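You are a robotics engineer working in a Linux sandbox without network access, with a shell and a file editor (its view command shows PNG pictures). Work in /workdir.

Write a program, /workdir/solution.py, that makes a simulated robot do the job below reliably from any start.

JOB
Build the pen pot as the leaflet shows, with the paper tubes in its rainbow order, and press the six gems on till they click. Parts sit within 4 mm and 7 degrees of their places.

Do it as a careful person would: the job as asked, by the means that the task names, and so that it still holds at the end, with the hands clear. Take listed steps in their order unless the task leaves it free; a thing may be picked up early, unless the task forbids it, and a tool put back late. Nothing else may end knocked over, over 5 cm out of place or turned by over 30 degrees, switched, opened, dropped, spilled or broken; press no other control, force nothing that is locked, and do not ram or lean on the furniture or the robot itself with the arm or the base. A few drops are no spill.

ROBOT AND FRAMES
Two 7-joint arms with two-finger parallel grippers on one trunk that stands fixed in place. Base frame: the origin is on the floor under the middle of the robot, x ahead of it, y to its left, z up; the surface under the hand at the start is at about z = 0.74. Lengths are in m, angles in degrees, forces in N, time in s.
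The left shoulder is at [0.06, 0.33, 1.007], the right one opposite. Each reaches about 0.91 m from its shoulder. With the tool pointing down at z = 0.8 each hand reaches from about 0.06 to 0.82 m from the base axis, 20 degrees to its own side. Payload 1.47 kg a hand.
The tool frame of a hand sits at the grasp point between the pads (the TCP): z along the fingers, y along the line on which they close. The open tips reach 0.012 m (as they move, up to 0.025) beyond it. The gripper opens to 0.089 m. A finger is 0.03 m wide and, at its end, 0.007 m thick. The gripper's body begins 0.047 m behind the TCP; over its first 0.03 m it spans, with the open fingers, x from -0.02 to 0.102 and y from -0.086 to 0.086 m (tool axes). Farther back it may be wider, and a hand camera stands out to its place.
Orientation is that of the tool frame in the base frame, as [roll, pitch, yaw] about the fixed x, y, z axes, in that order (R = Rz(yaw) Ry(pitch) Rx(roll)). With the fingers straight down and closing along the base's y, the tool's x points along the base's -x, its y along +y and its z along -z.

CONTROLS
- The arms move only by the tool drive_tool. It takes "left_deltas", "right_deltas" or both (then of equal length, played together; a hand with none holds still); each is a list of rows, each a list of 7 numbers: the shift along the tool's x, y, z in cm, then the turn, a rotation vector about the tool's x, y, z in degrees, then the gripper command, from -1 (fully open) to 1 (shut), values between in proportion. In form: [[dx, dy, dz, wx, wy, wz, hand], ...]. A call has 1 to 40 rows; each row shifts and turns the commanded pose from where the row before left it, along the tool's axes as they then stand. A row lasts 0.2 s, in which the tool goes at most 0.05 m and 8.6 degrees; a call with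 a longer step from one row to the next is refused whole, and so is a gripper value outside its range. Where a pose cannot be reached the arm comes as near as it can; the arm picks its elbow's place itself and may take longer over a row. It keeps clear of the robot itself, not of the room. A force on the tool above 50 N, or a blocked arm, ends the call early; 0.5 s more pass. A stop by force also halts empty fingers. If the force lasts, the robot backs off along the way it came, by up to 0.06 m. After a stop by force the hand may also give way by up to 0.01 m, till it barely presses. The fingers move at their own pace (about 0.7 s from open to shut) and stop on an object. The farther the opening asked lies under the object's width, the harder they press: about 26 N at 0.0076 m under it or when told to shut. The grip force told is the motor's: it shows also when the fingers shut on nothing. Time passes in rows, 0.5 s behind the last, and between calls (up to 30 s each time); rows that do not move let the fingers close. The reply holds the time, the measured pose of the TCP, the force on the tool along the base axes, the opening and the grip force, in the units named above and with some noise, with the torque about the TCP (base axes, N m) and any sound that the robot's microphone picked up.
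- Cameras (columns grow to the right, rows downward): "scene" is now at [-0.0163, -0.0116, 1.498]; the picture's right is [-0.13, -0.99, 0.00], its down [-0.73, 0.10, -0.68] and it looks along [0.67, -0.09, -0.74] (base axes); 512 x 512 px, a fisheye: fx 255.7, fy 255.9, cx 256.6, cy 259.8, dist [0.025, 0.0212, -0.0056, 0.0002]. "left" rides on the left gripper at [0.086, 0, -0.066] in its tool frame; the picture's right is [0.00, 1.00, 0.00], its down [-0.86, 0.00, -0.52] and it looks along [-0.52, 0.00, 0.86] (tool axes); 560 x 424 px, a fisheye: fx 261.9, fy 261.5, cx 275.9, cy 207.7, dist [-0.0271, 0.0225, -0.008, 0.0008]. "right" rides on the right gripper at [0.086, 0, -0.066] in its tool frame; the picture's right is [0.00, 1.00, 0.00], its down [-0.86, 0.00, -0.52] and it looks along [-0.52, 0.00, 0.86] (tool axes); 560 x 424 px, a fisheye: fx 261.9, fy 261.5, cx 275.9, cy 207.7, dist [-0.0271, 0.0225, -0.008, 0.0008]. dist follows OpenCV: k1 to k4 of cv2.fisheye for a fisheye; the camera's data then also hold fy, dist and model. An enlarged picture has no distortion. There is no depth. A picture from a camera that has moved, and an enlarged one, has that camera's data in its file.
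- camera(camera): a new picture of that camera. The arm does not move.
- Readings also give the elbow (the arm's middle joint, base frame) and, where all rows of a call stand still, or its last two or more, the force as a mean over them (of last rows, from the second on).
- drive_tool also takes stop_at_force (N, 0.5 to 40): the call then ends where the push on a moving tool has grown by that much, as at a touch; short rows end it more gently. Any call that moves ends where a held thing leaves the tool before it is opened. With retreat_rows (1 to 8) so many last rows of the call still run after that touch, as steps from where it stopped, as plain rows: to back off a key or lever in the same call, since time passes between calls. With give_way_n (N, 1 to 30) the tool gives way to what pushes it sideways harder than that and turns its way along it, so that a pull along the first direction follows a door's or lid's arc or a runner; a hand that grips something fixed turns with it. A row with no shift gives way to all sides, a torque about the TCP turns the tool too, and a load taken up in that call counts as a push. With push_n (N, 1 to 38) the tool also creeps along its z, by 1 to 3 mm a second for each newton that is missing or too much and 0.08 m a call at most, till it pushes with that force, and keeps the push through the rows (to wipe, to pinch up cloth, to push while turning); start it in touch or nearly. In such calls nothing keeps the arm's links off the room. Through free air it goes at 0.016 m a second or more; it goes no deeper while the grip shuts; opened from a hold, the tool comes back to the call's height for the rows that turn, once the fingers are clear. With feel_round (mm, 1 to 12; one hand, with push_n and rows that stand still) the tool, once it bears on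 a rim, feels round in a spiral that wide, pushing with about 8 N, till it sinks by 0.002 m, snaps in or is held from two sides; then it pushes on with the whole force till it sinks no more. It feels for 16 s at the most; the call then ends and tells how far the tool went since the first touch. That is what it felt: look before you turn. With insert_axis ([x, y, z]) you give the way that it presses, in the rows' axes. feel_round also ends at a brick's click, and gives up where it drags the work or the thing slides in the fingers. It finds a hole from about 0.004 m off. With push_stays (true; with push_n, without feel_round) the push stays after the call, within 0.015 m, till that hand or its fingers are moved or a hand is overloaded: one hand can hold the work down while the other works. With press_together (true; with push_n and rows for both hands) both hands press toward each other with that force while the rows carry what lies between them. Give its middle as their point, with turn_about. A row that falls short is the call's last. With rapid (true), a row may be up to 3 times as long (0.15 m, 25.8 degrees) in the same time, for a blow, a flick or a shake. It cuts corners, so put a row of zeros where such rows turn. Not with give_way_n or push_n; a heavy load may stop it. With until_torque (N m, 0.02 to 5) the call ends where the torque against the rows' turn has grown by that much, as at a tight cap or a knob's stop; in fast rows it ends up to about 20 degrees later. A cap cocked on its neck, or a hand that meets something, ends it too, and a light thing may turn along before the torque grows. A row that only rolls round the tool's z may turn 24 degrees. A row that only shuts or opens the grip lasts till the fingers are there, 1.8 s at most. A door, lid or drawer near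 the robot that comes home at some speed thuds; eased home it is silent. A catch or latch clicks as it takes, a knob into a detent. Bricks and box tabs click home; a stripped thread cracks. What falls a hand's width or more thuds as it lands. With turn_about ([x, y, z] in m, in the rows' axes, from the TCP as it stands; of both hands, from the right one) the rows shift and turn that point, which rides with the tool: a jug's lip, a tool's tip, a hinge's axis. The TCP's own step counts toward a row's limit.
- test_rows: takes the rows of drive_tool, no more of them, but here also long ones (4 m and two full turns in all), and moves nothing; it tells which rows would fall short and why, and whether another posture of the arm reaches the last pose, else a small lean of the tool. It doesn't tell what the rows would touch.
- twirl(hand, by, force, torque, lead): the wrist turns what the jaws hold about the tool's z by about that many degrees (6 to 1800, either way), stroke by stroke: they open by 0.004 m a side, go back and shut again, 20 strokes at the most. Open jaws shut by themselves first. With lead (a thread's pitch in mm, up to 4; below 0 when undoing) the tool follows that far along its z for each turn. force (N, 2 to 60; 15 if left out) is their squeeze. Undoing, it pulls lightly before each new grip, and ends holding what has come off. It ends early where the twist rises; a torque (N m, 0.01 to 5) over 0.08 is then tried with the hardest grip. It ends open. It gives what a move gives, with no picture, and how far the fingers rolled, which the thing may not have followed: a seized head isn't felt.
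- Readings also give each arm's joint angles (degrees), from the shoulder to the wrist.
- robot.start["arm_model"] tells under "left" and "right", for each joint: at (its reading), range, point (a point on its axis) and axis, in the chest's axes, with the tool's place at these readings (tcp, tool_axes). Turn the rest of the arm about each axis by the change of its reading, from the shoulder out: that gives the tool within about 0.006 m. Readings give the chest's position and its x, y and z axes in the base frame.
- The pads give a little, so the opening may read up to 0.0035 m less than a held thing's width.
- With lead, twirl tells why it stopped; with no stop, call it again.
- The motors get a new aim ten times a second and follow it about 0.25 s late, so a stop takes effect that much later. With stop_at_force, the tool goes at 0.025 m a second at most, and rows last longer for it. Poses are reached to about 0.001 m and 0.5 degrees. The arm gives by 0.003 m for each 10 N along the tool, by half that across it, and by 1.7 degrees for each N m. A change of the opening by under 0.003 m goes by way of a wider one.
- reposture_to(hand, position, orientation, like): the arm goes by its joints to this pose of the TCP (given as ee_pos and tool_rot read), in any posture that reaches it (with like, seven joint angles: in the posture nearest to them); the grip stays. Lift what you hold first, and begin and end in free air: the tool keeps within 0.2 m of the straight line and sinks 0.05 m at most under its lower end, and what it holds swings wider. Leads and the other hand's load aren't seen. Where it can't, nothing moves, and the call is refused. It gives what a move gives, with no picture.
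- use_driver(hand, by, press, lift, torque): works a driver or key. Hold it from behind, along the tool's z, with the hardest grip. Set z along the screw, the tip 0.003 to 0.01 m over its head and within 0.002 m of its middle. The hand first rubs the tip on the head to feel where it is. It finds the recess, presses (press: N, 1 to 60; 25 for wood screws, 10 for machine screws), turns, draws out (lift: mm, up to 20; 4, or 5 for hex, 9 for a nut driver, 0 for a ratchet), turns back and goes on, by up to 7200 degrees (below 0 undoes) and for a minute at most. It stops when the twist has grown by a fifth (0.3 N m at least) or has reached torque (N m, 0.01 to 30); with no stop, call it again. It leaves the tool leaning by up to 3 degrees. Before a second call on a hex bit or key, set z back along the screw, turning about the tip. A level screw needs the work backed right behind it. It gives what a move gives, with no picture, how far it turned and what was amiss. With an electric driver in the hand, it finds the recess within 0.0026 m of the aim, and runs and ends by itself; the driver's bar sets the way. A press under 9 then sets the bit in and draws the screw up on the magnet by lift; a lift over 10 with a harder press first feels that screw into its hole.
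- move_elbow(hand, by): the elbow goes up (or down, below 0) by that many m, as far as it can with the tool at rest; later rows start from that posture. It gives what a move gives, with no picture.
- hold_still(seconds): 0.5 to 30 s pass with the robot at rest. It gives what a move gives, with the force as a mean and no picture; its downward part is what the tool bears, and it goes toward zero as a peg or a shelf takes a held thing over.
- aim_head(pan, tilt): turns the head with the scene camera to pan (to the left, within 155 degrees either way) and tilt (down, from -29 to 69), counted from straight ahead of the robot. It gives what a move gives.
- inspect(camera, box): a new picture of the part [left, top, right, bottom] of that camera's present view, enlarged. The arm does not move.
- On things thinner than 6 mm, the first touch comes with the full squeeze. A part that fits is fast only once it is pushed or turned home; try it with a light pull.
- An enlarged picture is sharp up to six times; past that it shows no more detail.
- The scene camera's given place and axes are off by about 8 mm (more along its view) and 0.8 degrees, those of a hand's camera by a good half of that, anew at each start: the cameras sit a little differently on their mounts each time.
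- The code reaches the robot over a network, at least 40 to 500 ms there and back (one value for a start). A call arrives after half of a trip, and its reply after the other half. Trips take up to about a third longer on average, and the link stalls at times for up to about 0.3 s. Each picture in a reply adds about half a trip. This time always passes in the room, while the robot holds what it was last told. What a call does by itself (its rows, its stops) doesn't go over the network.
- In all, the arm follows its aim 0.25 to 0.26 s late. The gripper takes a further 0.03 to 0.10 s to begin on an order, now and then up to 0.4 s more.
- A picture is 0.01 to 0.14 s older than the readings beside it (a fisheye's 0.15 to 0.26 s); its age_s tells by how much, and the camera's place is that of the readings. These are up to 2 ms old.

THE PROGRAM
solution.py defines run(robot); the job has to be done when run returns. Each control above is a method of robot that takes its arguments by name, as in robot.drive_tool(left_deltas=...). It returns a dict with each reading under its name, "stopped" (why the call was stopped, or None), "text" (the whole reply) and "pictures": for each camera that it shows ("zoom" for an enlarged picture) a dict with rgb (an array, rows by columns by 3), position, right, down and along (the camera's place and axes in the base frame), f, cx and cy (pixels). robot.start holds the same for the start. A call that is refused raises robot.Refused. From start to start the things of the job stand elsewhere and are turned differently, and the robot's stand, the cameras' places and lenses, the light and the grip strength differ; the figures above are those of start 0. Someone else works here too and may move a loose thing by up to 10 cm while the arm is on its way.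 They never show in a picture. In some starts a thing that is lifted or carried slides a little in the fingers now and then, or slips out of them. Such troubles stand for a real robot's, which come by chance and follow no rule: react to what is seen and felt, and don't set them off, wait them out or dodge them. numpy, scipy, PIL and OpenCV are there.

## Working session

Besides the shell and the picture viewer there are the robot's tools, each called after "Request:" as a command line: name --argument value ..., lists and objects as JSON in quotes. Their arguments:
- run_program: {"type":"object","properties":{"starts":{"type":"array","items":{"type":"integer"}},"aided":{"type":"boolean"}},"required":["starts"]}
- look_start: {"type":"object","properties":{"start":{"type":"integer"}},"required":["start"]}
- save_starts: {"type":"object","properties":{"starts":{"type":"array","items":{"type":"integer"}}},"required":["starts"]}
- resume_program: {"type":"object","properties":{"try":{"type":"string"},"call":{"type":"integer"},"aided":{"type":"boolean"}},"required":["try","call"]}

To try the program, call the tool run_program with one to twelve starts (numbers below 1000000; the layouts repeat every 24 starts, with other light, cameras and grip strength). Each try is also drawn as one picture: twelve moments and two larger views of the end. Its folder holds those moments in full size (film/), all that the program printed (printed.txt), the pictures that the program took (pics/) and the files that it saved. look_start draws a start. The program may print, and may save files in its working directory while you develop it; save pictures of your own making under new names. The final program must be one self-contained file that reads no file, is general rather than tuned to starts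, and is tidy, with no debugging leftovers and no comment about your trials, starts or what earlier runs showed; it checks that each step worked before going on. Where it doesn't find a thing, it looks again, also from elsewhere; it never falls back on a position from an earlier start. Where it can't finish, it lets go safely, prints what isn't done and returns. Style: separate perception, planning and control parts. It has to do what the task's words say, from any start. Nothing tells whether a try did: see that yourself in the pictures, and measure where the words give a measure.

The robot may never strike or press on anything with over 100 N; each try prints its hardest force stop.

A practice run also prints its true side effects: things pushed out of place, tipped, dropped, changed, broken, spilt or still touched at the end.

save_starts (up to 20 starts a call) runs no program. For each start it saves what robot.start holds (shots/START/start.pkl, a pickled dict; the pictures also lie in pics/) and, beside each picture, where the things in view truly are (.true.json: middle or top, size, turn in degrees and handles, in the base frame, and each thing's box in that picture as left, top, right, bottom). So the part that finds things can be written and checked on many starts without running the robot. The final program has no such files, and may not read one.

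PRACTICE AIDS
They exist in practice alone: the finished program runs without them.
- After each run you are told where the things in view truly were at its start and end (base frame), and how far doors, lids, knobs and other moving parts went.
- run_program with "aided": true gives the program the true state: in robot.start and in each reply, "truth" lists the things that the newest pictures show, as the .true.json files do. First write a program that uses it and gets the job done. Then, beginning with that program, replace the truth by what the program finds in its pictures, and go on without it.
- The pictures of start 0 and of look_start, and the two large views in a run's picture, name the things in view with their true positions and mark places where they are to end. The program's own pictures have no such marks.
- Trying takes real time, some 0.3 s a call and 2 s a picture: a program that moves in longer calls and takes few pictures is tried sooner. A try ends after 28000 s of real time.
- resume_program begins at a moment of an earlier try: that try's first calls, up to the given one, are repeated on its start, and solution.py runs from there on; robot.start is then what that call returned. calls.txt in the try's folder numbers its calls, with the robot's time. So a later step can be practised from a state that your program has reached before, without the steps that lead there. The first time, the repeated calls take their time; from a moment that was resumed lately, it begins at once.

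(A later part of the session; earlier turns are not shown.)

```bash
cd /workdir && cat src/a_*.py src/b_*.py
```

```text
"""Build the pen pot: twelve paper tubes in rainbow order, the liner, the collar and six gems.

The head camera finds the parts, the hand cameras measure them. Every part is looked at before it is
gripped, again in the hand, and once more in its place. Lengths are in m and angles in degrees.

Sections: geometry, the kit, perception, planning, control, the job.
"""
import math
from collections import Counter
from contextlib import suppress
from dataclasses import dataclass, replace
from functools import cached_property, lru_cache
from itertools import combinations, product

import cv2
import numpy as np
from scipy.spatial.transform import Rotation

# ======================================================================================================
# Geometry
# ======================================================================================================

AHEAD, LEFT, UP = np.eye(3)


def unit(v):
    return v / (np.linalg.norm(v, axis=-1, keepdims=True) + 1e-12)


def dot(a, b):
    return np.sum(a * b, axis=-1, keepdims=True)


def wrap(angle, period=360):
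    return (angle + period / 2) % period - period / 2


def turn(axis, angle):
    return cv2.Rodrigues(np.radians(angle) * np.asarray(axis, float))[0]


def turn_between(R, S):
    """The rotation vector that takes orientation R to S, in R's own axes."""
    return Rotation.from_matrix(R.T @ S).as_rotvec(degrees=True)


def heading(v):
    return np.degrees(np.arctan2(v[..., 1], v[..., 0]))


def toward(angle):
    a = np.radians(angle)
    return np.stack([np.cos(a), np.sin(a), np.zeros_like(a)], -1)


def apart(a, b):
    """Distance as seen from above."""
    return np.linalg.norm((a - b)[..., :2], axis=-1)


def ring(radius, height=0.0, count=48):
    return radius * toward(np.arange(count) * 360 / count) + height * UP


def angle_between(a, b):
    return math.degrees(math.acos(np.clip(unit(a) @ unit(b), -1, 1)))


def tipped_to(axis):
    """The least rotation that takes the vertical to this axis."""
    return turn(toward(heading(axis) + 90), angle_between(axis, UP))


class Pose:
    """A place and an orientation; called with points, it maps them out of its own frame."""

    def __init__(self, p=(0, 0, 0), R=np.eye(3)):
        self.p, self.R = np.array(p, float), np.array(R, float)

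    def __call__(self, points):
        return np.asarray(points, float) @ self.R.T + self.p

    def __matmul__(self, other):
        return Pose(self(other.p), self.R @ other.R)

    def inverse(self):
        return Pose(-self.p @ self.R, self.R.T)

    def shifted(self, by):
        return Pose(self.p + by, self.R)

    def nudged(self, step, axes=np.eye(3), pivot=None):
        """Shifted by step[:3] along the axes and turned by step[3:] about them."""
        pivot = self.p if pivot is None else pivot
        spin = turn(axes @ step[3:], 1)
        return Pose(pivot + spin @ (self.p - pivot) + axes @ step[:3], spin @ self.R)

    @property
    def axis(self):
        return self.R[:, 2]

    @property
    def tilt(self):
        return angle_between(self.axis, UP)


# ======================================================================================================
# The kit
# ======================================================================================================

@dataclass(frozen=True)
class Kind:
    """A round part. Its frame has the origin in the middle of its foot and z along its axis."""
    name: str
    radius: float
    height: float
    bore: float
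    profile: tuple  # (radius, height) of the circles that bound its outside, from the foot up

    @cached_property
    def hull(self):
        return np.vstack([ring(r, h, 24) for r, h in ((self.profile[0][0], 0), *self.profile[1:])])

    @cached_property
    def shell(self):
        """Points all over its wall and top."""
        wall = [(self.radius, h) for h in np.linspace(0, self.height, 2 + int(self.height / 0.012))]
        top = [(r, self.height) for r in np.arange(self.bore, self.radius - 0.004, 0.008)]
        return np.vstack([ring(r, h, 6 + int(r / 0.0015)) for r, h in wall + top])


TUBE = Kind("tube", 0.007, 0.095, 0.00415, ((0.007, 0), (0.007, 0.095)))
LINER = Kind("liner", 0.0215, 0.094, 0.018, ((0.0215, 0.003), (0.0215, 0.094)))
COLLAR = Kind("collar", 0.04375, 0.019, 0.0184, ((0.04375, 0), (0.04375, 0.019)))
GEM = Kind("gem", 0.007, 0.0125, 0.0, ((0.007, 0), (0.007, 0.0056), (0.007, 0.0089), (0.004, 0.0125)))
STORE_PEG = Kind("peg", 0.0035, 0.020, 0.0, ((0.0035, 0), (0.0035, 0.020)))
GEM_CUP, GEM_STONE = (np.vstack([ring(*circle, 24) for circle in GEM.profile[part]]) for part in np.s_[:2, 1:])

RAINBOW = ("red", "orange", "yellow", "green", "blue", "purple")
FIRST_PEG = -90  # the leaflet starts with red on the right and goes anticlockwise; a stud lines up with it
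STEPS = [(TUBE, colour) for colour in RAINBOW * 2] + [(LINER, "brown"), (COLLAR, "black")] + [(GEM, "pink")] * 6
COLLAR_STEP = STEPS.index((COLLAR, "black"))

# Heights are above the mat; dowels hold the base in its place on it.
MAT_THICKNESS, MAT_BOUNDS = 0.008, np.array([(-0.19, -0.40), (0.13, 0.40)])
BASE_RADIUS, BASE_HEIGHT = 0.050, 0.012
BEAD_CIRCLE, BEAD_HEIGHT, BEAD_COUNT = 0.046, 0.0134, 72
PEG_CIRCLE, PEG_HEIGHT = 0.0296, 0.036
RING_HEIGHT = BASE_HEIGHT + TUBE.height
COLLAR_SEAT = RING_HEIGHT - 0.011
STUD_CIRCLE, STUD_HEIGHT = 0.0315, 0.0045
STUDS = ring(STUD_CIRCLE, COLLAR.height, 6)
STUD_GLINTS = STUDS + 0.003 * UP
BASE_SHELL = np.vstack([ring(BASE_RADIUS, BASE_HEIGHT), ring(PEG_CIRCLE + 0.004, PEG_HEIGHT),
                        *(dowel + ring(0.005, 0.009, 8) for dowel in ring(0.056, 0, 8)[1::2])])
MAT_RIM = np.vstack([np.linspace((x, y, 0), (u, v, 0), 150) for (x, y), (u, v) in combinations(product(*MAT_BOUNDS.T), 2)
                     if x == u or y == v])


@dataclass(eq=False)
class Part:
    kind: Kind
    colour: str
    pose: Pose
    score: float = 0.0  # how well the picture bears it out, 0 to 1

    @property
    def middle(self):
        return self.pose((0, 0, self.kind.height / 2))

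    @property
    def top(self):
        return self.pose((0, 0, self.kind.height))

    @property
    def hull(self):
        return self.pose(self.kind.hull)

    @property
    def lowest(self):
        return self.hull[:, 2].min()

    @property
    def stands(self):
        return self.pose.tilt < 20

    def surroundings(self, margin):
        return self.hull + margin * unit(self.hull - self.middle)

    def at(self, pose):
        return replace(self, pose=pose)

    def __str__(self):
        return f"{self.colour} tube" if self.kind is TUBE else self.kind.name


def part_about(kind, colour, middle, axis, score=0.0):
    return Part(kind, colour, Pose(middle - axis * kind.height / 2, tipped_to(axis)), score)


def rest_height(kind, axis):
    """How high the middle of such a part lies over a flat floor, with its axis pointing this way."""
    return -part_about(kind, "", np.zeros(3), axis).lowest


@dataclass
class Leaflet:
    """The leaning board behind the work. Its frame lies at its foot, with x into it and y along it."""
    foot: Pose
    half_width: float
    SLOPE, HEIGHT = math.tan(math.radians(26)), 0.28

    def clearance(self, points):
        x, y, z = np.moveaxis(self.foot.inverse()(points), -1, 0)
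        before = (z * self.SLOPE - x) / math.hypot(1, self.SLOPE)
        return np.maximum(np.maximum(before, np.abs(y) - self.half_width), z - self.HEIGHT)

    @property
    def corners(self):
        return self.foot([(z * self.SLOPE, y * self.half_width, z) for y in (-1, 1) for z in (0.01, self.HEIGHT)])


class Trouble(Exception):
    """A step did not work."""


# ======================================================================================================
# Perception
# ======================================================================================================

MAT_RGB = np.array([178.0, 150.0, 108.0])  # pictures are balanced so that the mat has this colour
HUES = {  # hue, its half range, least and most saturation
    "red": (0, 14, 0.50, 2), "orange": (22, 7, 0.58, 2), "yellow": (49, 9, 0.55, 2),
    "green": (120, 50, 0.30, 2), "blue": (218, 25, 0.22, 2), "purple": (278, 28, 0.25, 2),
    "pink": (328, 18, 0.40, 2), "brown": (30, 8, 0.51, 2), "cream": (42, 25, 0.09, 0.28),
}
LYING = toward(np.arange(0, 180, 5.0))
ALL_WAYS = np.vstack([ring(math.sin(a), math.cos(a), 1 + round(28 * math.sin(a))) for a in np.linspace(0, math.pi, 15)])


def ramp(x, middle, width):
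    return np.clip((x - middle) / width + 0.5, 0, 1)


def blurred(image, sigma):
    return cv2.GaussianBlur(image, (0, 0), sigma)


def sample(image, pixels, outside=0.0):
    """The image's values at an array of sub-pixel places."""
    flat = pixels.reshape(-1, 2).astype(np.float32)
    block = np.vstack([flat, np.zeros((-len(flat) % 1024, 2), np.float32)]).reshape(-1, 1024, 2)
    values = cv2.remap(image, block, None, cv2.INTER_LINEAR, borderValue=(outside,) * 4)
    return values.reshape(-1, *image.shape[2:])[:len(flat)].reshape(pixels.shape[:-1] + image.shape[2:])


def covers(polygon, pixel):
    return cv2.pointPolygonTest(polygon, tuple(pixel), False) >= 0


class View:
    """An undistorted picture and the pose of the camera that took it."""

    def __init__(self, rgb, camera, focal, centre, tool=None):
        self.rgb, self.camera, self.focal, self.centre = rgb, camera, focal, np.array(centre, float)
        self.tool = tool
        self.screens = []
        self._shares = {}

    def project(self, points):
        local = (np.asarray(points) - self.camera.p) @ self.camera.R
        return self.centre + self.focal * local[..., :2] / np.maximum(local[..., 2:], 1e-3)

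    def on_level(self, pixels, z):
        flat = (np.asarray(pixels) - self.centre) / self.focal
        rays = np.concatenate([flat, np.ones_like(flat[..., :1])], -1) @ self.camera.R.T
        return self.camera.p + rays * (z - self.camera.p[2]) / np.minimum(rays[..., 2:], -1e-3)

    def scale(self, point):
        """Pixels a metre at this point."""
        return self.focal / max((point - self.camera.p) @ self.camera.axis, 1e-3)

    def shows(self, pixels):
        return np.all((pixels >= 0) & (pixels <= np.array(self.rgb.shape[1::-1]) - 1), axis=-1)

    def tinted(self, gains):
        return View(self.rgb * np.float32(gains), self.camera, self.focal, self.centre, self.tool)

    def silhouette(self, points):
        return cv2.convexHull(np.round(self.project(points)).clip(-30000, 30000).astype(np.int32))

    def mask(self, points):
        return cv2.fillConvexPoly(np.zeros(self.rgb.shape[:2], np.uint8), self.silhouette(points), 1)

    def without(self, things):
        """The view with these sets of points painted over in grey."""
        view = self.tinted(1)
        view.screens = [self.silhouette(points) for points in things]
        for screen in view.screens:
            cv2.fillConvexPoly(view.rgb, screen, (128, 128, 128))
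        return view

    def has_in_sight(self, part, others):
        """Whether the part lies in the picture, with neither a screen nor one of the others before it."""
        distance = np.linalg.norm(part.top - self.camera.p)
        screens = self.screens + [self.silhouette(other.hull) for other in others
                                  if other is not part and np.linalg.norm(other.top - self.camera.p) < distance]
        pixels = self.project(part.hull[::3])
        hidden = [any(covers(screen, pixel) for screen in screens) for pixel in pixels]
        return self.shows(self.project(part.surroundings(0.008))).all() and np.mean(hidden) < 0.2

    @cached_property
    def hsv(self):
        return cv2.split(cv2.cvtColor(blurred(self.rgb, 0.8), cv2.COLOR_RGB2HSV))

    @cached_property
    def redness(self):
        return np.log((self.rgb[..., 0] + 12) / (self.rgb[..., 1] + 12))

    @cached_property
    def tones(self):
        """The picture scaled so that a clear edge is a step of 1, and a fourth layer that sets off pink."""
        return blurred(np.dstack([np.sqrt(self.rgb) / 1.5, 5 * self.redness.clip(0.05, 0.6)]), 1.0)

    def share(self, colour):
        """How far each pixel has this colour, 0 to 1."""
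        if colour not in self._shares:
            hue, saturation, value = self.hsv
            if colour == "black":
                share = ramp(-value, -85, 30) * ramp(-saturation * value, -22, 10)
            else:
                middle, spread, least, most = HUES[colour]
                if colour in ("red", "orange"):  # shade makes orange deeper and redder, the mat's sheen makes red paler
                    hue = hue + 25 * (saturation - 0.75)
                share = (ramp(-np.abs(wrap(hue - middle)), -spread, spread / 2) * ramp(saturation, least, 0.08)
                         * ramp(-saturation, -most, 0.08) * ramp(saturation * value, 12, 8))
            self._shares[colour] = share.astype(np.float32)
        return self._shares[colour]

    def spots(self, colour, spacing):
        """Pixels of this colour, on a grid."""
        step = max(1, int(spacing))
        return np.argwhere(self.share(colour)[::step, ::step] > 0.4)[:, ::-1] * float(step)


def fisheye_pixels(lens, camera, points):
    """Where the points lie in the plain picture of a camera with this lens."""
    local = camera.inverse()(points)
    off_axis = np.hypot(local[:, 0], local[:, 1]) + 1e-9
    angle = np.arctan2(off_axis, local[:, 2])
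    radius = angle * np.polyval([*lens["dist"][::-1], 1], angle ** 2)
    return local[:, :2] * (radius / off_axis)[:, None] * (lens["f"], lens["fy"]) + (lens["cx"], lens["cy"])


def stitch(views, corners, focal):
    """One picture from several enlargements of the same camera, just wide enough for the corners."""
    pixels = View(None, views[0].camera, focal, (0, 0)).project(corners)
    centre, size = -pixels.min(0), np.ptp(pixels, axis=0).astype(int)
    whole = np.zeros((size[1], size[0], 3), np.float32)
    for view in sorted(views, key=lambda v: v.focal):
        k = focal / view.focal
        warp = np.column_stack([k * np.eye(2), centre - k * view.centre])
        cv2.warpAffine(view.rgb, warp, tuple(map(int, size)), whole, borderMode=cv2.BORDER_TRANSPARENT)
    return View(whole, views[0].camera, focal, centre)


def white_balance(view, base):
    """Gains that give the mat round the base its standard colour."""
    pixels = view.project(base + np.vstack([ring(r, 0, 90) for r in (0.065, 0.075, 0.085)]))
    colours = sample(view.rgb, pixels[view.shows(pixels)])
    brightness = colours.sum(axis=1)
    return (MAT_RGB / np.median(colours[brightness >= np.median(brightness)], axis=0)).astype(np.float32)


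# ---------------------------------------------- Finding -----------------------------------------------

def best_of(scores, places, least, spacing, count=8):
    """Indices of the highest scores that keep their distance from each other."""
    chosen, scores = [], scores.copy()
    while len(chosen) < count and len(scores) and scores.max() > least:
< truncated lines 381-599 >
...m(sample(view.hsv[2], tips) * np.exp(12j * np.radians(angles)))


def calibrate(shots, mounts, base):
    """Fit the hand cameras' mounts and the base's pose to the beads.

    shots holds (side, view, bead pixels). Returns the mounts, the pose and the typical misfit.
    """
    sides = sorted(mounts)
    spread = np.r_[np.tile([0.006] * 3 + [0.8] * 3, len(sides)), 0.02, 0.02, 0.005, 2.0]
    phase = np.degrees(np.angle(sum(peg_phase(view, find_beads(view, base)[1]) for _, view, _ in shots))) / 12

    def unpack(x):
        step = x * spread
        fitted = {side: mounts[side].nudged(step[6 * i:6 * i + 6]) for i, side in enumerate(sides)}
        return fitted, base + step[-4:-1], phase + step[-1]

    def misfit(x, by_angle=True):
        fitted, middle, angle = unpack(x)
        errors = []
        for side, view, pixels in shots:
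            seen = View(None, view.tool @ fitted[side], view.focal, view.centre)
            places = seen.on_level(pixels, middle[2] + BEAD_HEIGHT) - middle
            errors.append(np.hypot(places[:, 0], places[:, 1]) - BEAD_CIRCLE)
            if by_angle:
                errors.append(BEAD_CIRCLE * np.radians(wrap(heading(places) - angle, 360 / BEAD_COUNT)))
        return np.concatenate(errors)

    x = np.zeros(len(spread))
    for noise in (0.01, 0.002, 0.0005):
        x = robust_fit(lambda x: misfit(x, False) / noise, x, (noise / 0.0005) ** 2 * 0.1)
    x = robust_fit(lambda x: misfit(x) / 0.0005, x, 0.1, 6)
    fitted, middle, angle = unpack(x)
    return fitted, Pose(middle, turn(UP, angle)), np.median(np.abs(misfit(x)))


def outline(view, part):
    """Points of the part, in its own frame, where the view should show an edge, and the edges' normals."""
    kind, pose = part.kind, part.pose
    eye = pose.inverse()(view.camera.p)
    off_axis = math.hypot(eye[0], eye[1]) + 1e-9
    outward = ring(1.0, 0, 60)
    profile = np.array([(kind.bore, kind.profile[0][1]), *kind.profile, (kind.bore, kind.height)])
    faces = unit(np.diff(profile, axis=0)[:, ::-1] * (1, -1))
    facing = [(n[0] * (outward @ eye - r) + n[1] * (eye[2] - h)) / np.linalg.norm(eye - h * UP)
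              for n, (r, h) in zip(faces, profile)]
    points, tangents = [], []
    for i, (r, h) in enumerate(profile):
        seen = np.max(facing[max(i - 1, 0):i + 1], axis=0) > (0.3 if r == kind.bore else 0.0)
        if r:
            points.append(r * outward[seen] + h * UP)
            tangents.append(np.cross(UP, outward[seen]))
    for n, (r0, h0), (r1, h1) in zip(faces[1:-1], profile[1:], profile[2:]):
        grazing = (r0 - n[1] / n[0] * (eye[2] - h0)) / off_axis
        for side in (-1, 1) if abs(grazing) < 0.9 else ():
            way = toward(heading(eye) + side * math.degrees(math.acos(grazing)))
            count = min(30, round(6 * (h1 - h0) / kind.radius)) + 2
            points.append(np.linspace(r0 * way + h0 * UP, r1 * way + h1 * UP, count)[1:-1])
            tangents.append(np.tile(unit((r1 - r0) * way + (h1 - h0) * UP), (count - 2, 1)))
    points, tangents = np.vstack(points), np.vstack(tangents)
    pixels = view.project(pose(points))
    normals = unit(view.project(pose(points + 1e-4 * tangents)) - pixels)[:, ::-1] * (1, -1)
    return points[view.shows(pixels)], normals[view.shows(pixels)]


def edge_strength(view, kind, pixels, normals):
    step = sample(view.tones, pixels + 1.5 * normals, np.nan) - sample(view.tones, pixels - 1.5 * normals, np.nan)
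    return np.nan_to_num(np.linalg.norm(step if kind is GEM else step[..., :3], axis=-1))


def nearest_edges(view, kind, pixels, normals, span):
    """For each point, the way along its normal to the clearest edge near it, and that edge's strength."""
    ways = np.arange(-math.ceil(span) - 1, math.ceil(span) + 1.1, 0.5)
    strength = edge_strength(view, kind, pixels[:, None] + ways[:, None] * normals[:, None], normals[:, None])
    crest = (strength[:, 1:-1] >= strength[:, :-2]) & (strength[:, 1:-1] > strength[:, 2:])
    best = (np.sqrt(strength[:, 1:-1]) * crest * np.exp(-0.5 * (ways[1:-1] / span) ** 2)).argmax(axis=1)
    rows = np.arange(len(best))
    before, here, after = (strength[rows, best + k] for k in range(3))
    fine = np.clip(0.5 * (before - after) / (before - 2 * here + after - 1e-9), -1, 1)
    return ways[best + 1] + 0.5 * fine, here * crest[rows, best]


def edge_support(view, part):
    """The share of the part's outline along which the picture has an edge."""
    points, normals = outline(view, part)
    if len(points) < 20:
        return 0.0
    tolerance = 0.7 + 0.0003 * view.scale(part.middle)
    ways, strength = nearest_edges(view, part.kind, view.project(part.pose(points)), normals, 2 * tolerance)
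    return float(np.mean(ramp(strength, 0.3, 0.3) * (np.abs(ways) < tolerance)))


def shift_onto_edges(view, part, steps):
    """The part after that one of the shifts which lays its outline on the most edges."""
    points, normals = outline(view, part)
    if len(points) < 20:
        return part
    pixels = view.project(part.pose(points) + steps[:, None])
    scores = np.sqrt(np.minimum(edge_strength(view, part.kind, pixels, normals), 2)).mean(axis=1)
    return part.at(part.pose.shifted(steps[scores.argmax()]))


def stud_glints(view, collar):
    return glints(view, 0.005, collar.top) if collar.kind is COLLAR else np.zeros((0, 2))


def turned_to_studs(view, collar):
    """The collar turned about its axis until its studs lie on those in the picture."""
    local = collar.pose.inverse()(view.on_level(stud_glints(view, collar), collar.top[2] + 0.003))
    local = local[np.abs(np.hypot(local[:, 0], local[:, 1]) - STUD_CIRCLE) < 0.004]
    if not len(local):
        return collar
    offsets = wrap(heading(local)[:, None] - heading(local), 60)
    leader = (np.abs(offsets) < 6).sum(axis=0).argmax()
    angle = wrap(heading(local[leader]) + np.median(offsets[np.abs(offsets[:, leader]) < 6, leader]), 60)
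    return collar.at(collar.pose @ Pose(R=turn(UP, angle)))


def match_outline(view, part, dots, span):
    """Pair the part's outline with the edges within about span of it, and its studs with the dots near them.

    Returns a function that gives the misfits of a pose, and how far each of them is to be trusted.
    """
    points, normals = outline(view, part)
    if len(points) < 20:
        return lambda pose: np.zeros(1), np.zeros(1)
    pixels, scale = view.project(part.pose(points)), view.scale(part.middle)
    ways, strength = nearest_edges(view, part.kind, pixels, normals, 1 + span * scale)
    edges = pixels + ways[:, None] * normals
    studs, pairs = np.nonzero(apart(view.project(part.pose(STUD_GLINTS))[:, None], dots) < 0.003 * scale)

    def misfit(pose):
        return np.r_[dot(view.project(pose(points)) - edges, normals)[:, 0],
                     (view.project(pose(STUD_GLINTS[studs])) - dots[pairs]).ravel()] / (0.5 + 0.2 * span * scale)

    return misfit, np.r_[0.2 * ramp(strength, 0.3, 0.4), np.ones(2 * len(studs))]


def fit_outline(views, part, play, axes=np.eye(3), pivot=None, prior=None):
    """Fit the part's pose to the pictures. It may leave the prior by about play: three shifts, three turns."""
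    prior = prior or part.pose
    pivot = prior((0, 0, part.kind.height / 2)) if pivot is None else pivot
    play = np.maximum(play, 1e-6)
    spin = part.pose.R @ prior.R.T
    x = np.r_[(part.pose.p - pivot - spin @ (prior.p - pivot)) @ axes, turn_between(np.eye(3), spin) @ axes] / play
    dots = [stud_glints(view, part) for view in views]
    for span in (0.0012, 0.0009, 0.0006, 0.0004, 0.0004):
        misfits, trust = zip(*(match_outline(view, part, its_dots, span) for view, its_dots in zip(views, dots)))
        x = robust_fit(lambda x: np.concatenate([misfit(prior.nudged(x * play, axes, pivot)) for misfit in misfits]),
                       x, np.concatenate(trust), 2)
        part = part.at(prior.nudged(x * play, axes, pivot))
    return replace(part, score=np.mean([edge_support(view, part) for view in views]))


def measure_at(view, guess, play, span=0.004):
    """The part that lies within about span of the guess, seen from above."""
    count = round(span / 0.0004)
    part = shift_onto_edges(view, guess, np.mgrid[-count:count + 1, -count:count + 1, :1].reshape(3, -1).T * 0.0004)
    return fit_outline([view], turned_to_studs(view, part), play)


def shows_colour(view, part):
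    """Whether the part's top has its colour in the picture."""
    kind = part.kind
    face = ring((kind.radius + kind.bore) / 2, kind.height, 24)
    return sample(view.share(part.colour), view.project(part.pose(face))).mean() > 0.25


def patch_expected(view, part):
    """The pixels at which the part would show its colour. A gem is a pink stone on a metal cup."""
    if part.kind is not GEM:
        return view.mask(part.hull)
    pink = view.mask(part.pose(GEM_STONE))
    if part.pose.inverse()(view.camera.p)[2] < GEM_CUP[-1, 2]:
        pink &= 1 - view.mask(part.pose(GEM_CUP))
    return pink


def patch_seen(view, part, margin=0.005):
    """The pixels near the part that have its colour."""
    coloured = view.redness > 0.36 if part.kind is GEM else view.share(part.colour) > 0.5
    return coloured & view.mask(part.surroundings(margin))


def overlap(view, part, patch):
    expected = patch_expected(view, part)
    return np.count_nonzero(expected & patch) / max(np.count_nonzero(expected | patch), 1)


def centroid(patch):
    moments = cv2.moments(patch, True)
    return np.array([moments["m10"], moments["m01"]]) / moments["m00"] if moments["m00"] else None


def onto_patches(views, patches, part):
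    """The part shifted until the colour that it would show is centred on the patches, and rated by the overlap.

    One view cannot tell how high it lies; then it keeps its level.
    """
    targets = [centroid(patch) for patch in patches]
    for _ in range(2):
        weights, pull = np.diag([1e-6, 1e-6, 1e-3]), np.zeros(3)
        for view, target in zip(views, targets):
            expected, ray = centroid(patch_expected(view, part)), unit(part.middle - view.camera.p)
            if expected is not None and target is not None:
                across = np.eye(3) - np.outer(ray, ray)
                weights = weights + across
                pull += across @ view.camera.R[:, :2] @ (target - expected) / view.scale(part.middle)
        part = part.at(part.pose.shifted(np.linalg.solve(weights, pull)))
    return replace(part, score=np.mean([overlap(view, part, patch) for view, patch in zip(views, patches)]))


def measure_fallen(views, like):
    """The part that lies near this one in any attitude, from views from several sides; None if there is none."""
    kind, parts = like.kind, [like]
    for margin, spread in ((0.02, 0), (0.01, 0.1), (0.005, 0.04)):
        patches = [patch_seen(view, parts[0], margin) for view in views]
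        axes = [(part, unit(part.pose(way) - part.pose.p)) for part in parts for way in (UP, *ring(spread, 1, 8))]
        trials = [part_about(kind, like.colour, part.middle, axis)
                  for part, axis in (axes if spread else product(parts, ALL_WAYS))]
        parts = sorted((onto_patches(views, patches, trial) for trial in trials), key=lambda part: -part.score)[:4]
    if parts[0].score < 0.35:
        return None
    parts = [fit_outline(views, part, [0.003, 0.003, 0.003, 5, 5, 5]) for part in parts]
    return max(parts, key=lambda part: part.score)


def on_floor(camera, part, level):
    """The part moved along the line of sight until it rests on this level."""
    ray = part.middle - camera.p
    return part.at(part.pose.shifted(ray * (level - part.lowest) / ray[2]))


def measure_standing(view, guess, mat):
    """The guess made exact, and set on the mat or the table where it rests on one of them."""
    lean, spin = (5, 10) if guess.kind is COLLAR else (2, 0)
    rise = 0 if guess.kind in (TUBE, LINER) else 0.006
    part = measure_at(view, guess, [0.01, 0.01, rise, lean, lean, spin], 0.0012 if guess.kind is GEM else 0.004)
    if part.lowest > mat + 0.006:
        return part
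    level = min(mat, mat - MAT_THICKNESS, key=lambda z: abs(z - part.lowest))
    part = on_floor(view.camera, part, level)
    if part.kind is not TUBE and part.pose.tilt < 2.5:
        part, lean = part.at(Pose(part.pose.p, tipped_to(part.pose.axis).T @ part.pose.R)), 0
        part = part.at(part.pose.shifted((level - part.lowest) * UP))
    return fit_outline([view], part, [0.01, 0.01, 0.001 * (lean > 2), lean, lean, spin])


def sight(view, like, mat):
    """The part of this kind and colour that stands about where it was thought to be, or None."""
    kind, colour = like.kind, like.colour
    found = find_standing(view, kind, colour, mat) if kind in (TUBE, LINER) else find_parts(view, kind, colour, mat)
    near = [part for part in found if part.score > 0.1 and apart(part.middle, like.middle) < 0.025]
    guesses = sorted(near, key=lambda part: apart(part.middle, like.middle) / 0.1 - part.score)[:1]
    if kind in (LINER, GEM):
        guesses += [on_floor(view.camera, guess, mat - MAT_THICKNESS) for guess in guesses]
    if kind is GEM:
        guesses = [onto_patches([view], [patch_seen(view, guess)], guess) for guess in guesses]
    parts = [measure_standing(view, guess, mat) for guess in guesses]
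    if kind is GEM:
        parts = [part for part in parts if part.score > 0.6 and overlap(view, part, patch_seen(view, part)) > 0.8]
    return max((part for part in parts if part.score > 0.45), key=lambda part: part.score, default=None)


def measure_held(view, part, pivot):
    """A part between the fingers. It is taken to sit as before, unless the picture speaks clearly against that.

    It may have slid up or down, or turned about the pivot between the pads. A shift along the line of sight
    would hardly show, so none is looked for.
    """
    axes = view.tool.R
    level = np.column_stack([np.cross(axes[:, 1], -UP), axes[:, 1], -UP])
    spin = 2 if part.kind is COLLAR else 0.3
    firm = fit_outline([view], part, [0.0007, 0.0005, 0.0003, spin, max(spin, 0.7), spin], axes, pivot)
    doubt = 0.14 if part.kind is GEM else 0.06  # a gem's circles lie so close that a wrong fit finds edges too
    if firm.score > 1 - 1.5 * doubt:
        return firm
    sinking = np.arange(-0.012, 0.006, 0.0005)[:, None] * UP
    trials = [shift_onto_edges(view, part.at(part.pose.nudged(np.r_[0, 0, 0, 0, angle, 0], axes, pivot)), sinking)
              for angle in np.linspace(-1, 1, 13) * (30 if part.kind is GEM else 12)]
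    sunk = fit_outline([view], trials[6], [0.0005, 0.0005, 0.005, spin, 2, spin], level, pivot, part.pose)
    trials.sort(key=lambda trial: -edge_support(view, trial))
    turned = max((fit_outline([view], trial, [0.0005, 0.0005, 0.005, spin, 10, spin], level, pivot, part.pose)
                  for trial in trials[:3]), key=lambda trial: trial.score)
    return max((firm, 0), (sunk, doubt / 2), (turned, doubt), key=lambda way: way[0].score - way[1])[0]
```

```bash
cd /workdir && sed -n 150,380p src/b_perception.py
```

```text
# ---------------------------------------------- Finding -----------------------------------------------

def best_of(scores, places, least, spacing, count=8):
    """Indices of the highest scores that keep their distance from each other."""
    chosen, scores = [], scores.copy()
    while len(chosen) < count and len(scores) and scores.max() > least:
        chosen.append(int(scores.argmax()))
        scores[apart(places, places[chosen[-1]]) < spacing] = -1
    return chosen


def find_discs(view, level, inside, outside):
    """Places on a level where the picture is black at the offsets inside and not at those outside.

    Returns (score, place), the best first.
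    """
    black = view.share("black")
    scale = view.scale(view.on_level(np.array(black.shape[::-1]) / 2, level))
    spots = view.spots("black", 0.008 * scale)
    cells = np.round(view.on_level(spots, level)[:, None, :2] / 0.008 + ring(4, 0, 8)[:, :2]).reshape(-1, 2)
    cells = np.unique(cells[np.abs(cells).max(axis=1) < 150], axis=0)
    if not len(cells):
        return []

    def contrast(places):
        return (sample(black, view.project(places[:, None] + inside)).mean(axis=1)
                - sample(black, view.project(places[:, None] + outside), 0.5).mean(axis=1))

    places = np.column_stack([cells * 0.008, np.full(len(cells), level)])
    fine = np.mgrid[-6:7, -6:7, :1].reshape(3, -1).T * 0.001
    found = []
    for i in best_of(contrast(places), places, 0.1, 0.04):
        scores = contrast(places[i] + fine)
        found.append((float(scores.max()), places[i] + fine[scores >= scores.max() - 0.02].mean(axis=0)))
    return sorted(found, key=lambda f: -f[0])


def find_base(view, mat):
    """The middle of the base at mat level: a black disc with a ring of pale pegs; None if not seen."""
    inside = np.vstack([ring(0.041, 0, 24), ring(0.006, 0, 6), ring(0.0485, 0, 24)])
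    pegs = ring(PEG_CIRCLE, PEG_HEIGHT - BASE_HEIGHT - 0.006, 60)
    rated = []
    for score, place in find_discs(view, mat + BASE_HEIGHT, inside, ring(0.059, -0.004, 32)):
        middle = sample(view.share("black"), view.project(place + ring(0.004, 0, 8))).mean()
        pale = 1 - sample(view.share("black"), view.project(place + pegs), 1.0).mean()
        if score > 0.35 and middle > 0.3 and pale > 0.25:
            rated.append((score, place - BASE_HEIGHT * UP))
    return rated[0][1] if rated else None


def find_collars(view, mat):
    inside = np.vstack([ring(0.023, 0, 16), ring(0.031, 0, 20), ring(0.040, 0, 32)])
    outside = np.vstack([ring(0.054, -0.009, 32), ring(0.008, -0.004, 8), ring(0.003, -0.004, 3)])
    return [Part(COLLAR, "black", Pose(place - COLLAR.height * UP), score)
            for score, place in find_discs(view, mat + COLLAR.height, inside, outside) if score > 0.4]


def rod_contrast(view, kind, colour, middles, axis):
    """How much better the colour fills the outline of each cylinder than the band round it."""
    sight = unit(middles - view.camera.p)
    side = unit(np.cross(axis, sight))
    along = np.cross(sight, side)
    bulge = np.cross(axis, side)
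    bulge *= np.sign(dot(bulge, along))
    half, r, gap = axis * kind.height / 2, kind.radius, 0.003
    inside = [half * s + side * r * t for s in np.linspace(-1, 1, 7) for t in (-0.5, 0, 0.5)]
    inside += [(half + bulge * r * 0.6) * s for s in (-1, -1, 1, 1)]
    flanks = [half * s + side * (r + gap) * t for s in np.linspace(-0.9, 0.9, 5) for t in (-1, 1)]
    ends = [(half + bulge * r + along * gap * t) * s for s in (-1, 1) for t in (0.7, 2)]

    def mean(offsets):
        return sample(view.share(colour), view.project(middles + np.array(offsets))).mean(axis=0)

    return mean(inside) - 0.7 * mean(flanks) - 0.3 * mean(ends)


def top_contrast(view, kind, colour, tops):
    """How much better the colour fills the top of each standing cylinder than the band beyond it."""
    face = ring((kind.radius + kind.bore) / 2, 0, 8)[:, None]
    beyond = (kind.radius + 0.003) * toward(heading(tops - view.camera.p) + np.linspace(-90, 90, 5)[:, None])
    inside, outside = (sample(view.share(colour), view.project(tops + offsets)) for offsets in (face, beyond))
    return inside.mean(axis=0) - outside.mean(axis=0)


def rod_spots(view, kind, colour, mat):
    scale = view.scale(view.on_level(np.array(view.rgb.shape[1::-1]) / 2, mat + kind.height / 2))
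    return view.spots(colour, max(0.002, kind.radius / 6) * scale)


def find_standing(view, kind, colour, mat):
    """Upright tubes or liners. Their sides mirror the mat when seen from above, so the tops count double."""
    tops = view.on_level(rod_spots(view, kind, colour, mat), mat + kind.height)
    if not len(tops):
        return []
    middles = tops - kind.height / 2 * UP
    scores = (top_contrast(view, kind, colour, tops) + rod_contrast(view, kind, colour, middles, UP)) / 2
    return [part_about(kind, colour, middles[i], UP, float(scores[i]))
            for i in best_of(scores, middles, 0.35, 2 * kind.radius)]


def find_lying(view, kind, colour, mat):
    """Tubes or liners that lie on their sides."""
    places = view.on_level(rod_spots(view, kind, colour, mat), mat + kind.radius)
    rods = []
    for axis in LYING if len(places) else ():
        spine = places + np.multiply.outer(np.linspace(-0.45, 0.45, 5), axis * kind.height)[:, None]
        middles = places[sample(view.share(colour), view.project(spine)).mean(axis=0) > 0.5]
        if len(middles):
            scores = rod_contrast(view, kind, colour, middles, axis)
            rods += [(scores[i], middles[i], axis) for i in best_of(scores, middles, 0.35, 2 * kind.radius, 4)]
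    if not rods:
        return []
    scores, middles, axes = map(np.array, zip(*rods))
    return [part_about(kind, colour, middles[i], axes[i], float(scores[i]))
            for i in best_of(scores, middles, 0.35, 2 * kind.radius)]


def find_gems(view, mat):
    """Pink patches, taken for standing gems and rated by how near their size is to a gem's."""
    _, _, stats, centres = cv2.connectedComponentsWithStats((view.share("pink") > 0.5).astype(np.uint8))
    gems = []
    for area, centre in zip(stats[1:, cv2.CC_STAT_AREA], centres[1:]):
        place = view.on_level(centre, mat + 0.008)
        size = area / (2.7 * (GEM.radius * view.scale(place)) ** 2)
        if 0.04 < size < 4:
            gems.append(Part(GEM, "pink", Pose(place - 0.008 * UP), min(size, 1.0)))
    return sorted(gems, key=lambda gem: -gem.score)


def explained(view, part, others, margin=0.0):
    """Whether the patch of the picture that shows the part may belong to one of the others."""
    outlines = [view.silhouette(other.surroundings(margin)) for other in others]
    spine = view.project(np.linspace(part.pose.p, part.top, 9))
    return np.mean([any(covers(polygon, pixel) for polygon in outlines) for pixel in spine]) > 0.4


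def distinct(view, parts):
    """The parts, best first, without those that only explain the same patch of the picture again."""
    kept = []
    for part in sorted(parts, key=lambda p: -p.score):
        if not explained(view, part, kept):
            kept.append(part)
    return kept


def find_parts(view, kind, colour, mat):
    """Likely places of such parts, the best first; good to a few millimetres."""
    if kind is GEM:
        return find_gems(view, mat)
    if kind is COLLAR:
        return find_collars(view, mat)
    lying = [replace(rod, score=rod.score - 0.2) for rod in find_lying(view, kind, colour, mat)]
    return distinct(view, find_standing(view, kind, colour, mat) + lying)


def find_leaflet(view, base):
    """The leaflet, from the lower edge of the cream patch behind the base; None if not seen."""
    cell = 0.002
    grid = np.moveaxis(np.mgrid[0.08:0.45:cell, -0.5:0.5:cell, :1], 0, -1)[:, :, 0] + base - MAT_THICKNESS * UP
    cream = (blurred(sample(view.share("cream"), view.project(grid)), 1) > 0.5).astype(np.uint8)
    cream = cv2.morphologyEx(cream, cv2.MORPH_OPEN, np.ones((5, 5), np.uint8))
    count, labels, stats, _ = cv2.connectedComponentsWithStats(cream)
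    large = [i for i in range(1, count) if stats[i, cv2.CC_STAT_AREA] * cell ** 2 > 0.004]
    if not large:
        return None
    hull = cv2.approxPolyDP(cv2.convexHull(cv2.findNonZero(np.isin(labels, large).astype(np.uint8))), 3, True)
    corners = grid[hull[:, 0, 1], hull[:, 0, 0]]
    edges = [(a, b) for a, b in zip(corners, np.roll(corners, 1, axis=0))
             if 0.3 < abs(a[1] - b[1]) < 0.6 and abs(a[0] - b[0]) < 0.5 * abs(a[1] - b[1])]
    if not edges:
        return None
    a, b = min(edges, key=lambda edge: edge[0][0] + edge[1][0])
    facing = turn(UP, wrap(heading(a - b) - 90, 180))
    return Leaflet(Pose((a + b) / 2 - 0.005 * facing[:, 0], facing), apart(a, b) / 2 + 0.015)


# --------------------------------------------- Measuring ----------------------------------------------

def robust_fit(misfit, x, trust=1.0, rounds=4):
    """Least squares that lets outliers go; misfits and unknowns both come in units of their spread."""
    for _ in range(rounds):
        errors = misfit(x)
        slopes = np.column_stack([(misfit(x + step) - errors) / 1e-4 for step in 1e-4 * np.eye(len(x))])
        step = np.zeros(len(x))
        for _ in range(5):
            weighted = slopes.T * trust / (1 + (errors + slopes @ step) ** 2)
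            step = -np.linalg.solve(weighted @ slopes + np.eye(len(x)), weighted @ errors + x)
        x = x + step
    return x


def glints(view, size, point):
    """Pixels of the pale grey dots, of about this size, that lie on black: beads and studs."""
    sigma = 0.28 * size * view.scale(point)
    grey = np.minimum(view.rgb.min(axis=2), 130)
    peak = blurred(grey, sigma) - blurred(grey, 2.8 * sigma)
    window = np.ones((2 * int(1.5 * sigma) + 1,) * 2, np.uint8)
    _, saturation, _ = view.hsv
    rows, columns = np.nonzero((peak == cv2.dilate(peak, window)) & (peak > 5) & (saturation < 0.3)
                               & (blurred(view.share("black"), 4 * sigma) > 0.3))
    pixels = np.column_stack([columns, rows]).astype(float)
    if len(pixels):
        for step in np.eye(2):
            before, here, after = (sample(peak, pixels + k * step) for k in (-1, 0, 1))
            pixels += np.outer(np.clip(0.5 * (before - after) / (before - 2 * here + after - 1e-9), -1, 1), step)
    return pixels


def find_beads(view, near):
    """Pixels of the beads round the base's rim, and the middle of their circle."""
    pixels = glints(view, 0.003, near)
    places = view.on_level(pixels, near[2] + BEAD_HEIGHT)
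    trials = near + np.mgrid[-20:21, -20:21, :1].reshape(3, -1).T * 0.0015
    distances = apart(trials[:, None], places[None])
    radii = BEAD_CIRCLE * np.linspace(0.94, 1.06, 7)
    hits = np.abs(distances - radii[:, None, None]) < 0.0016
    radius, trial = np.unravel_index(hits.sum(axis=2).argmax(), hits.shape[:2])
    return pixels[hits[radius, trial]], trials[trial]


def peg_phase(view, base):
    """Direction of the pegs, within their spacing, from the pale dots they make on the black base."""
    angles = np.arange(360.0)
    tips = view.project(base + PEG_CIRCLE * toward(angles) + (PEG_HEIGHT - 0.002) * UP)
    return np.sum(sample(view.hsv[2], tips) * np.exp(12j * np.radians(angles)))


def calibrate(shots, mounts, base):
    """Fit the hand cameras' mounts and the base's pose to the beads.

    shots holds (side, view, bead pixels). Returns the mounts, the pose and the typical misfit.
```

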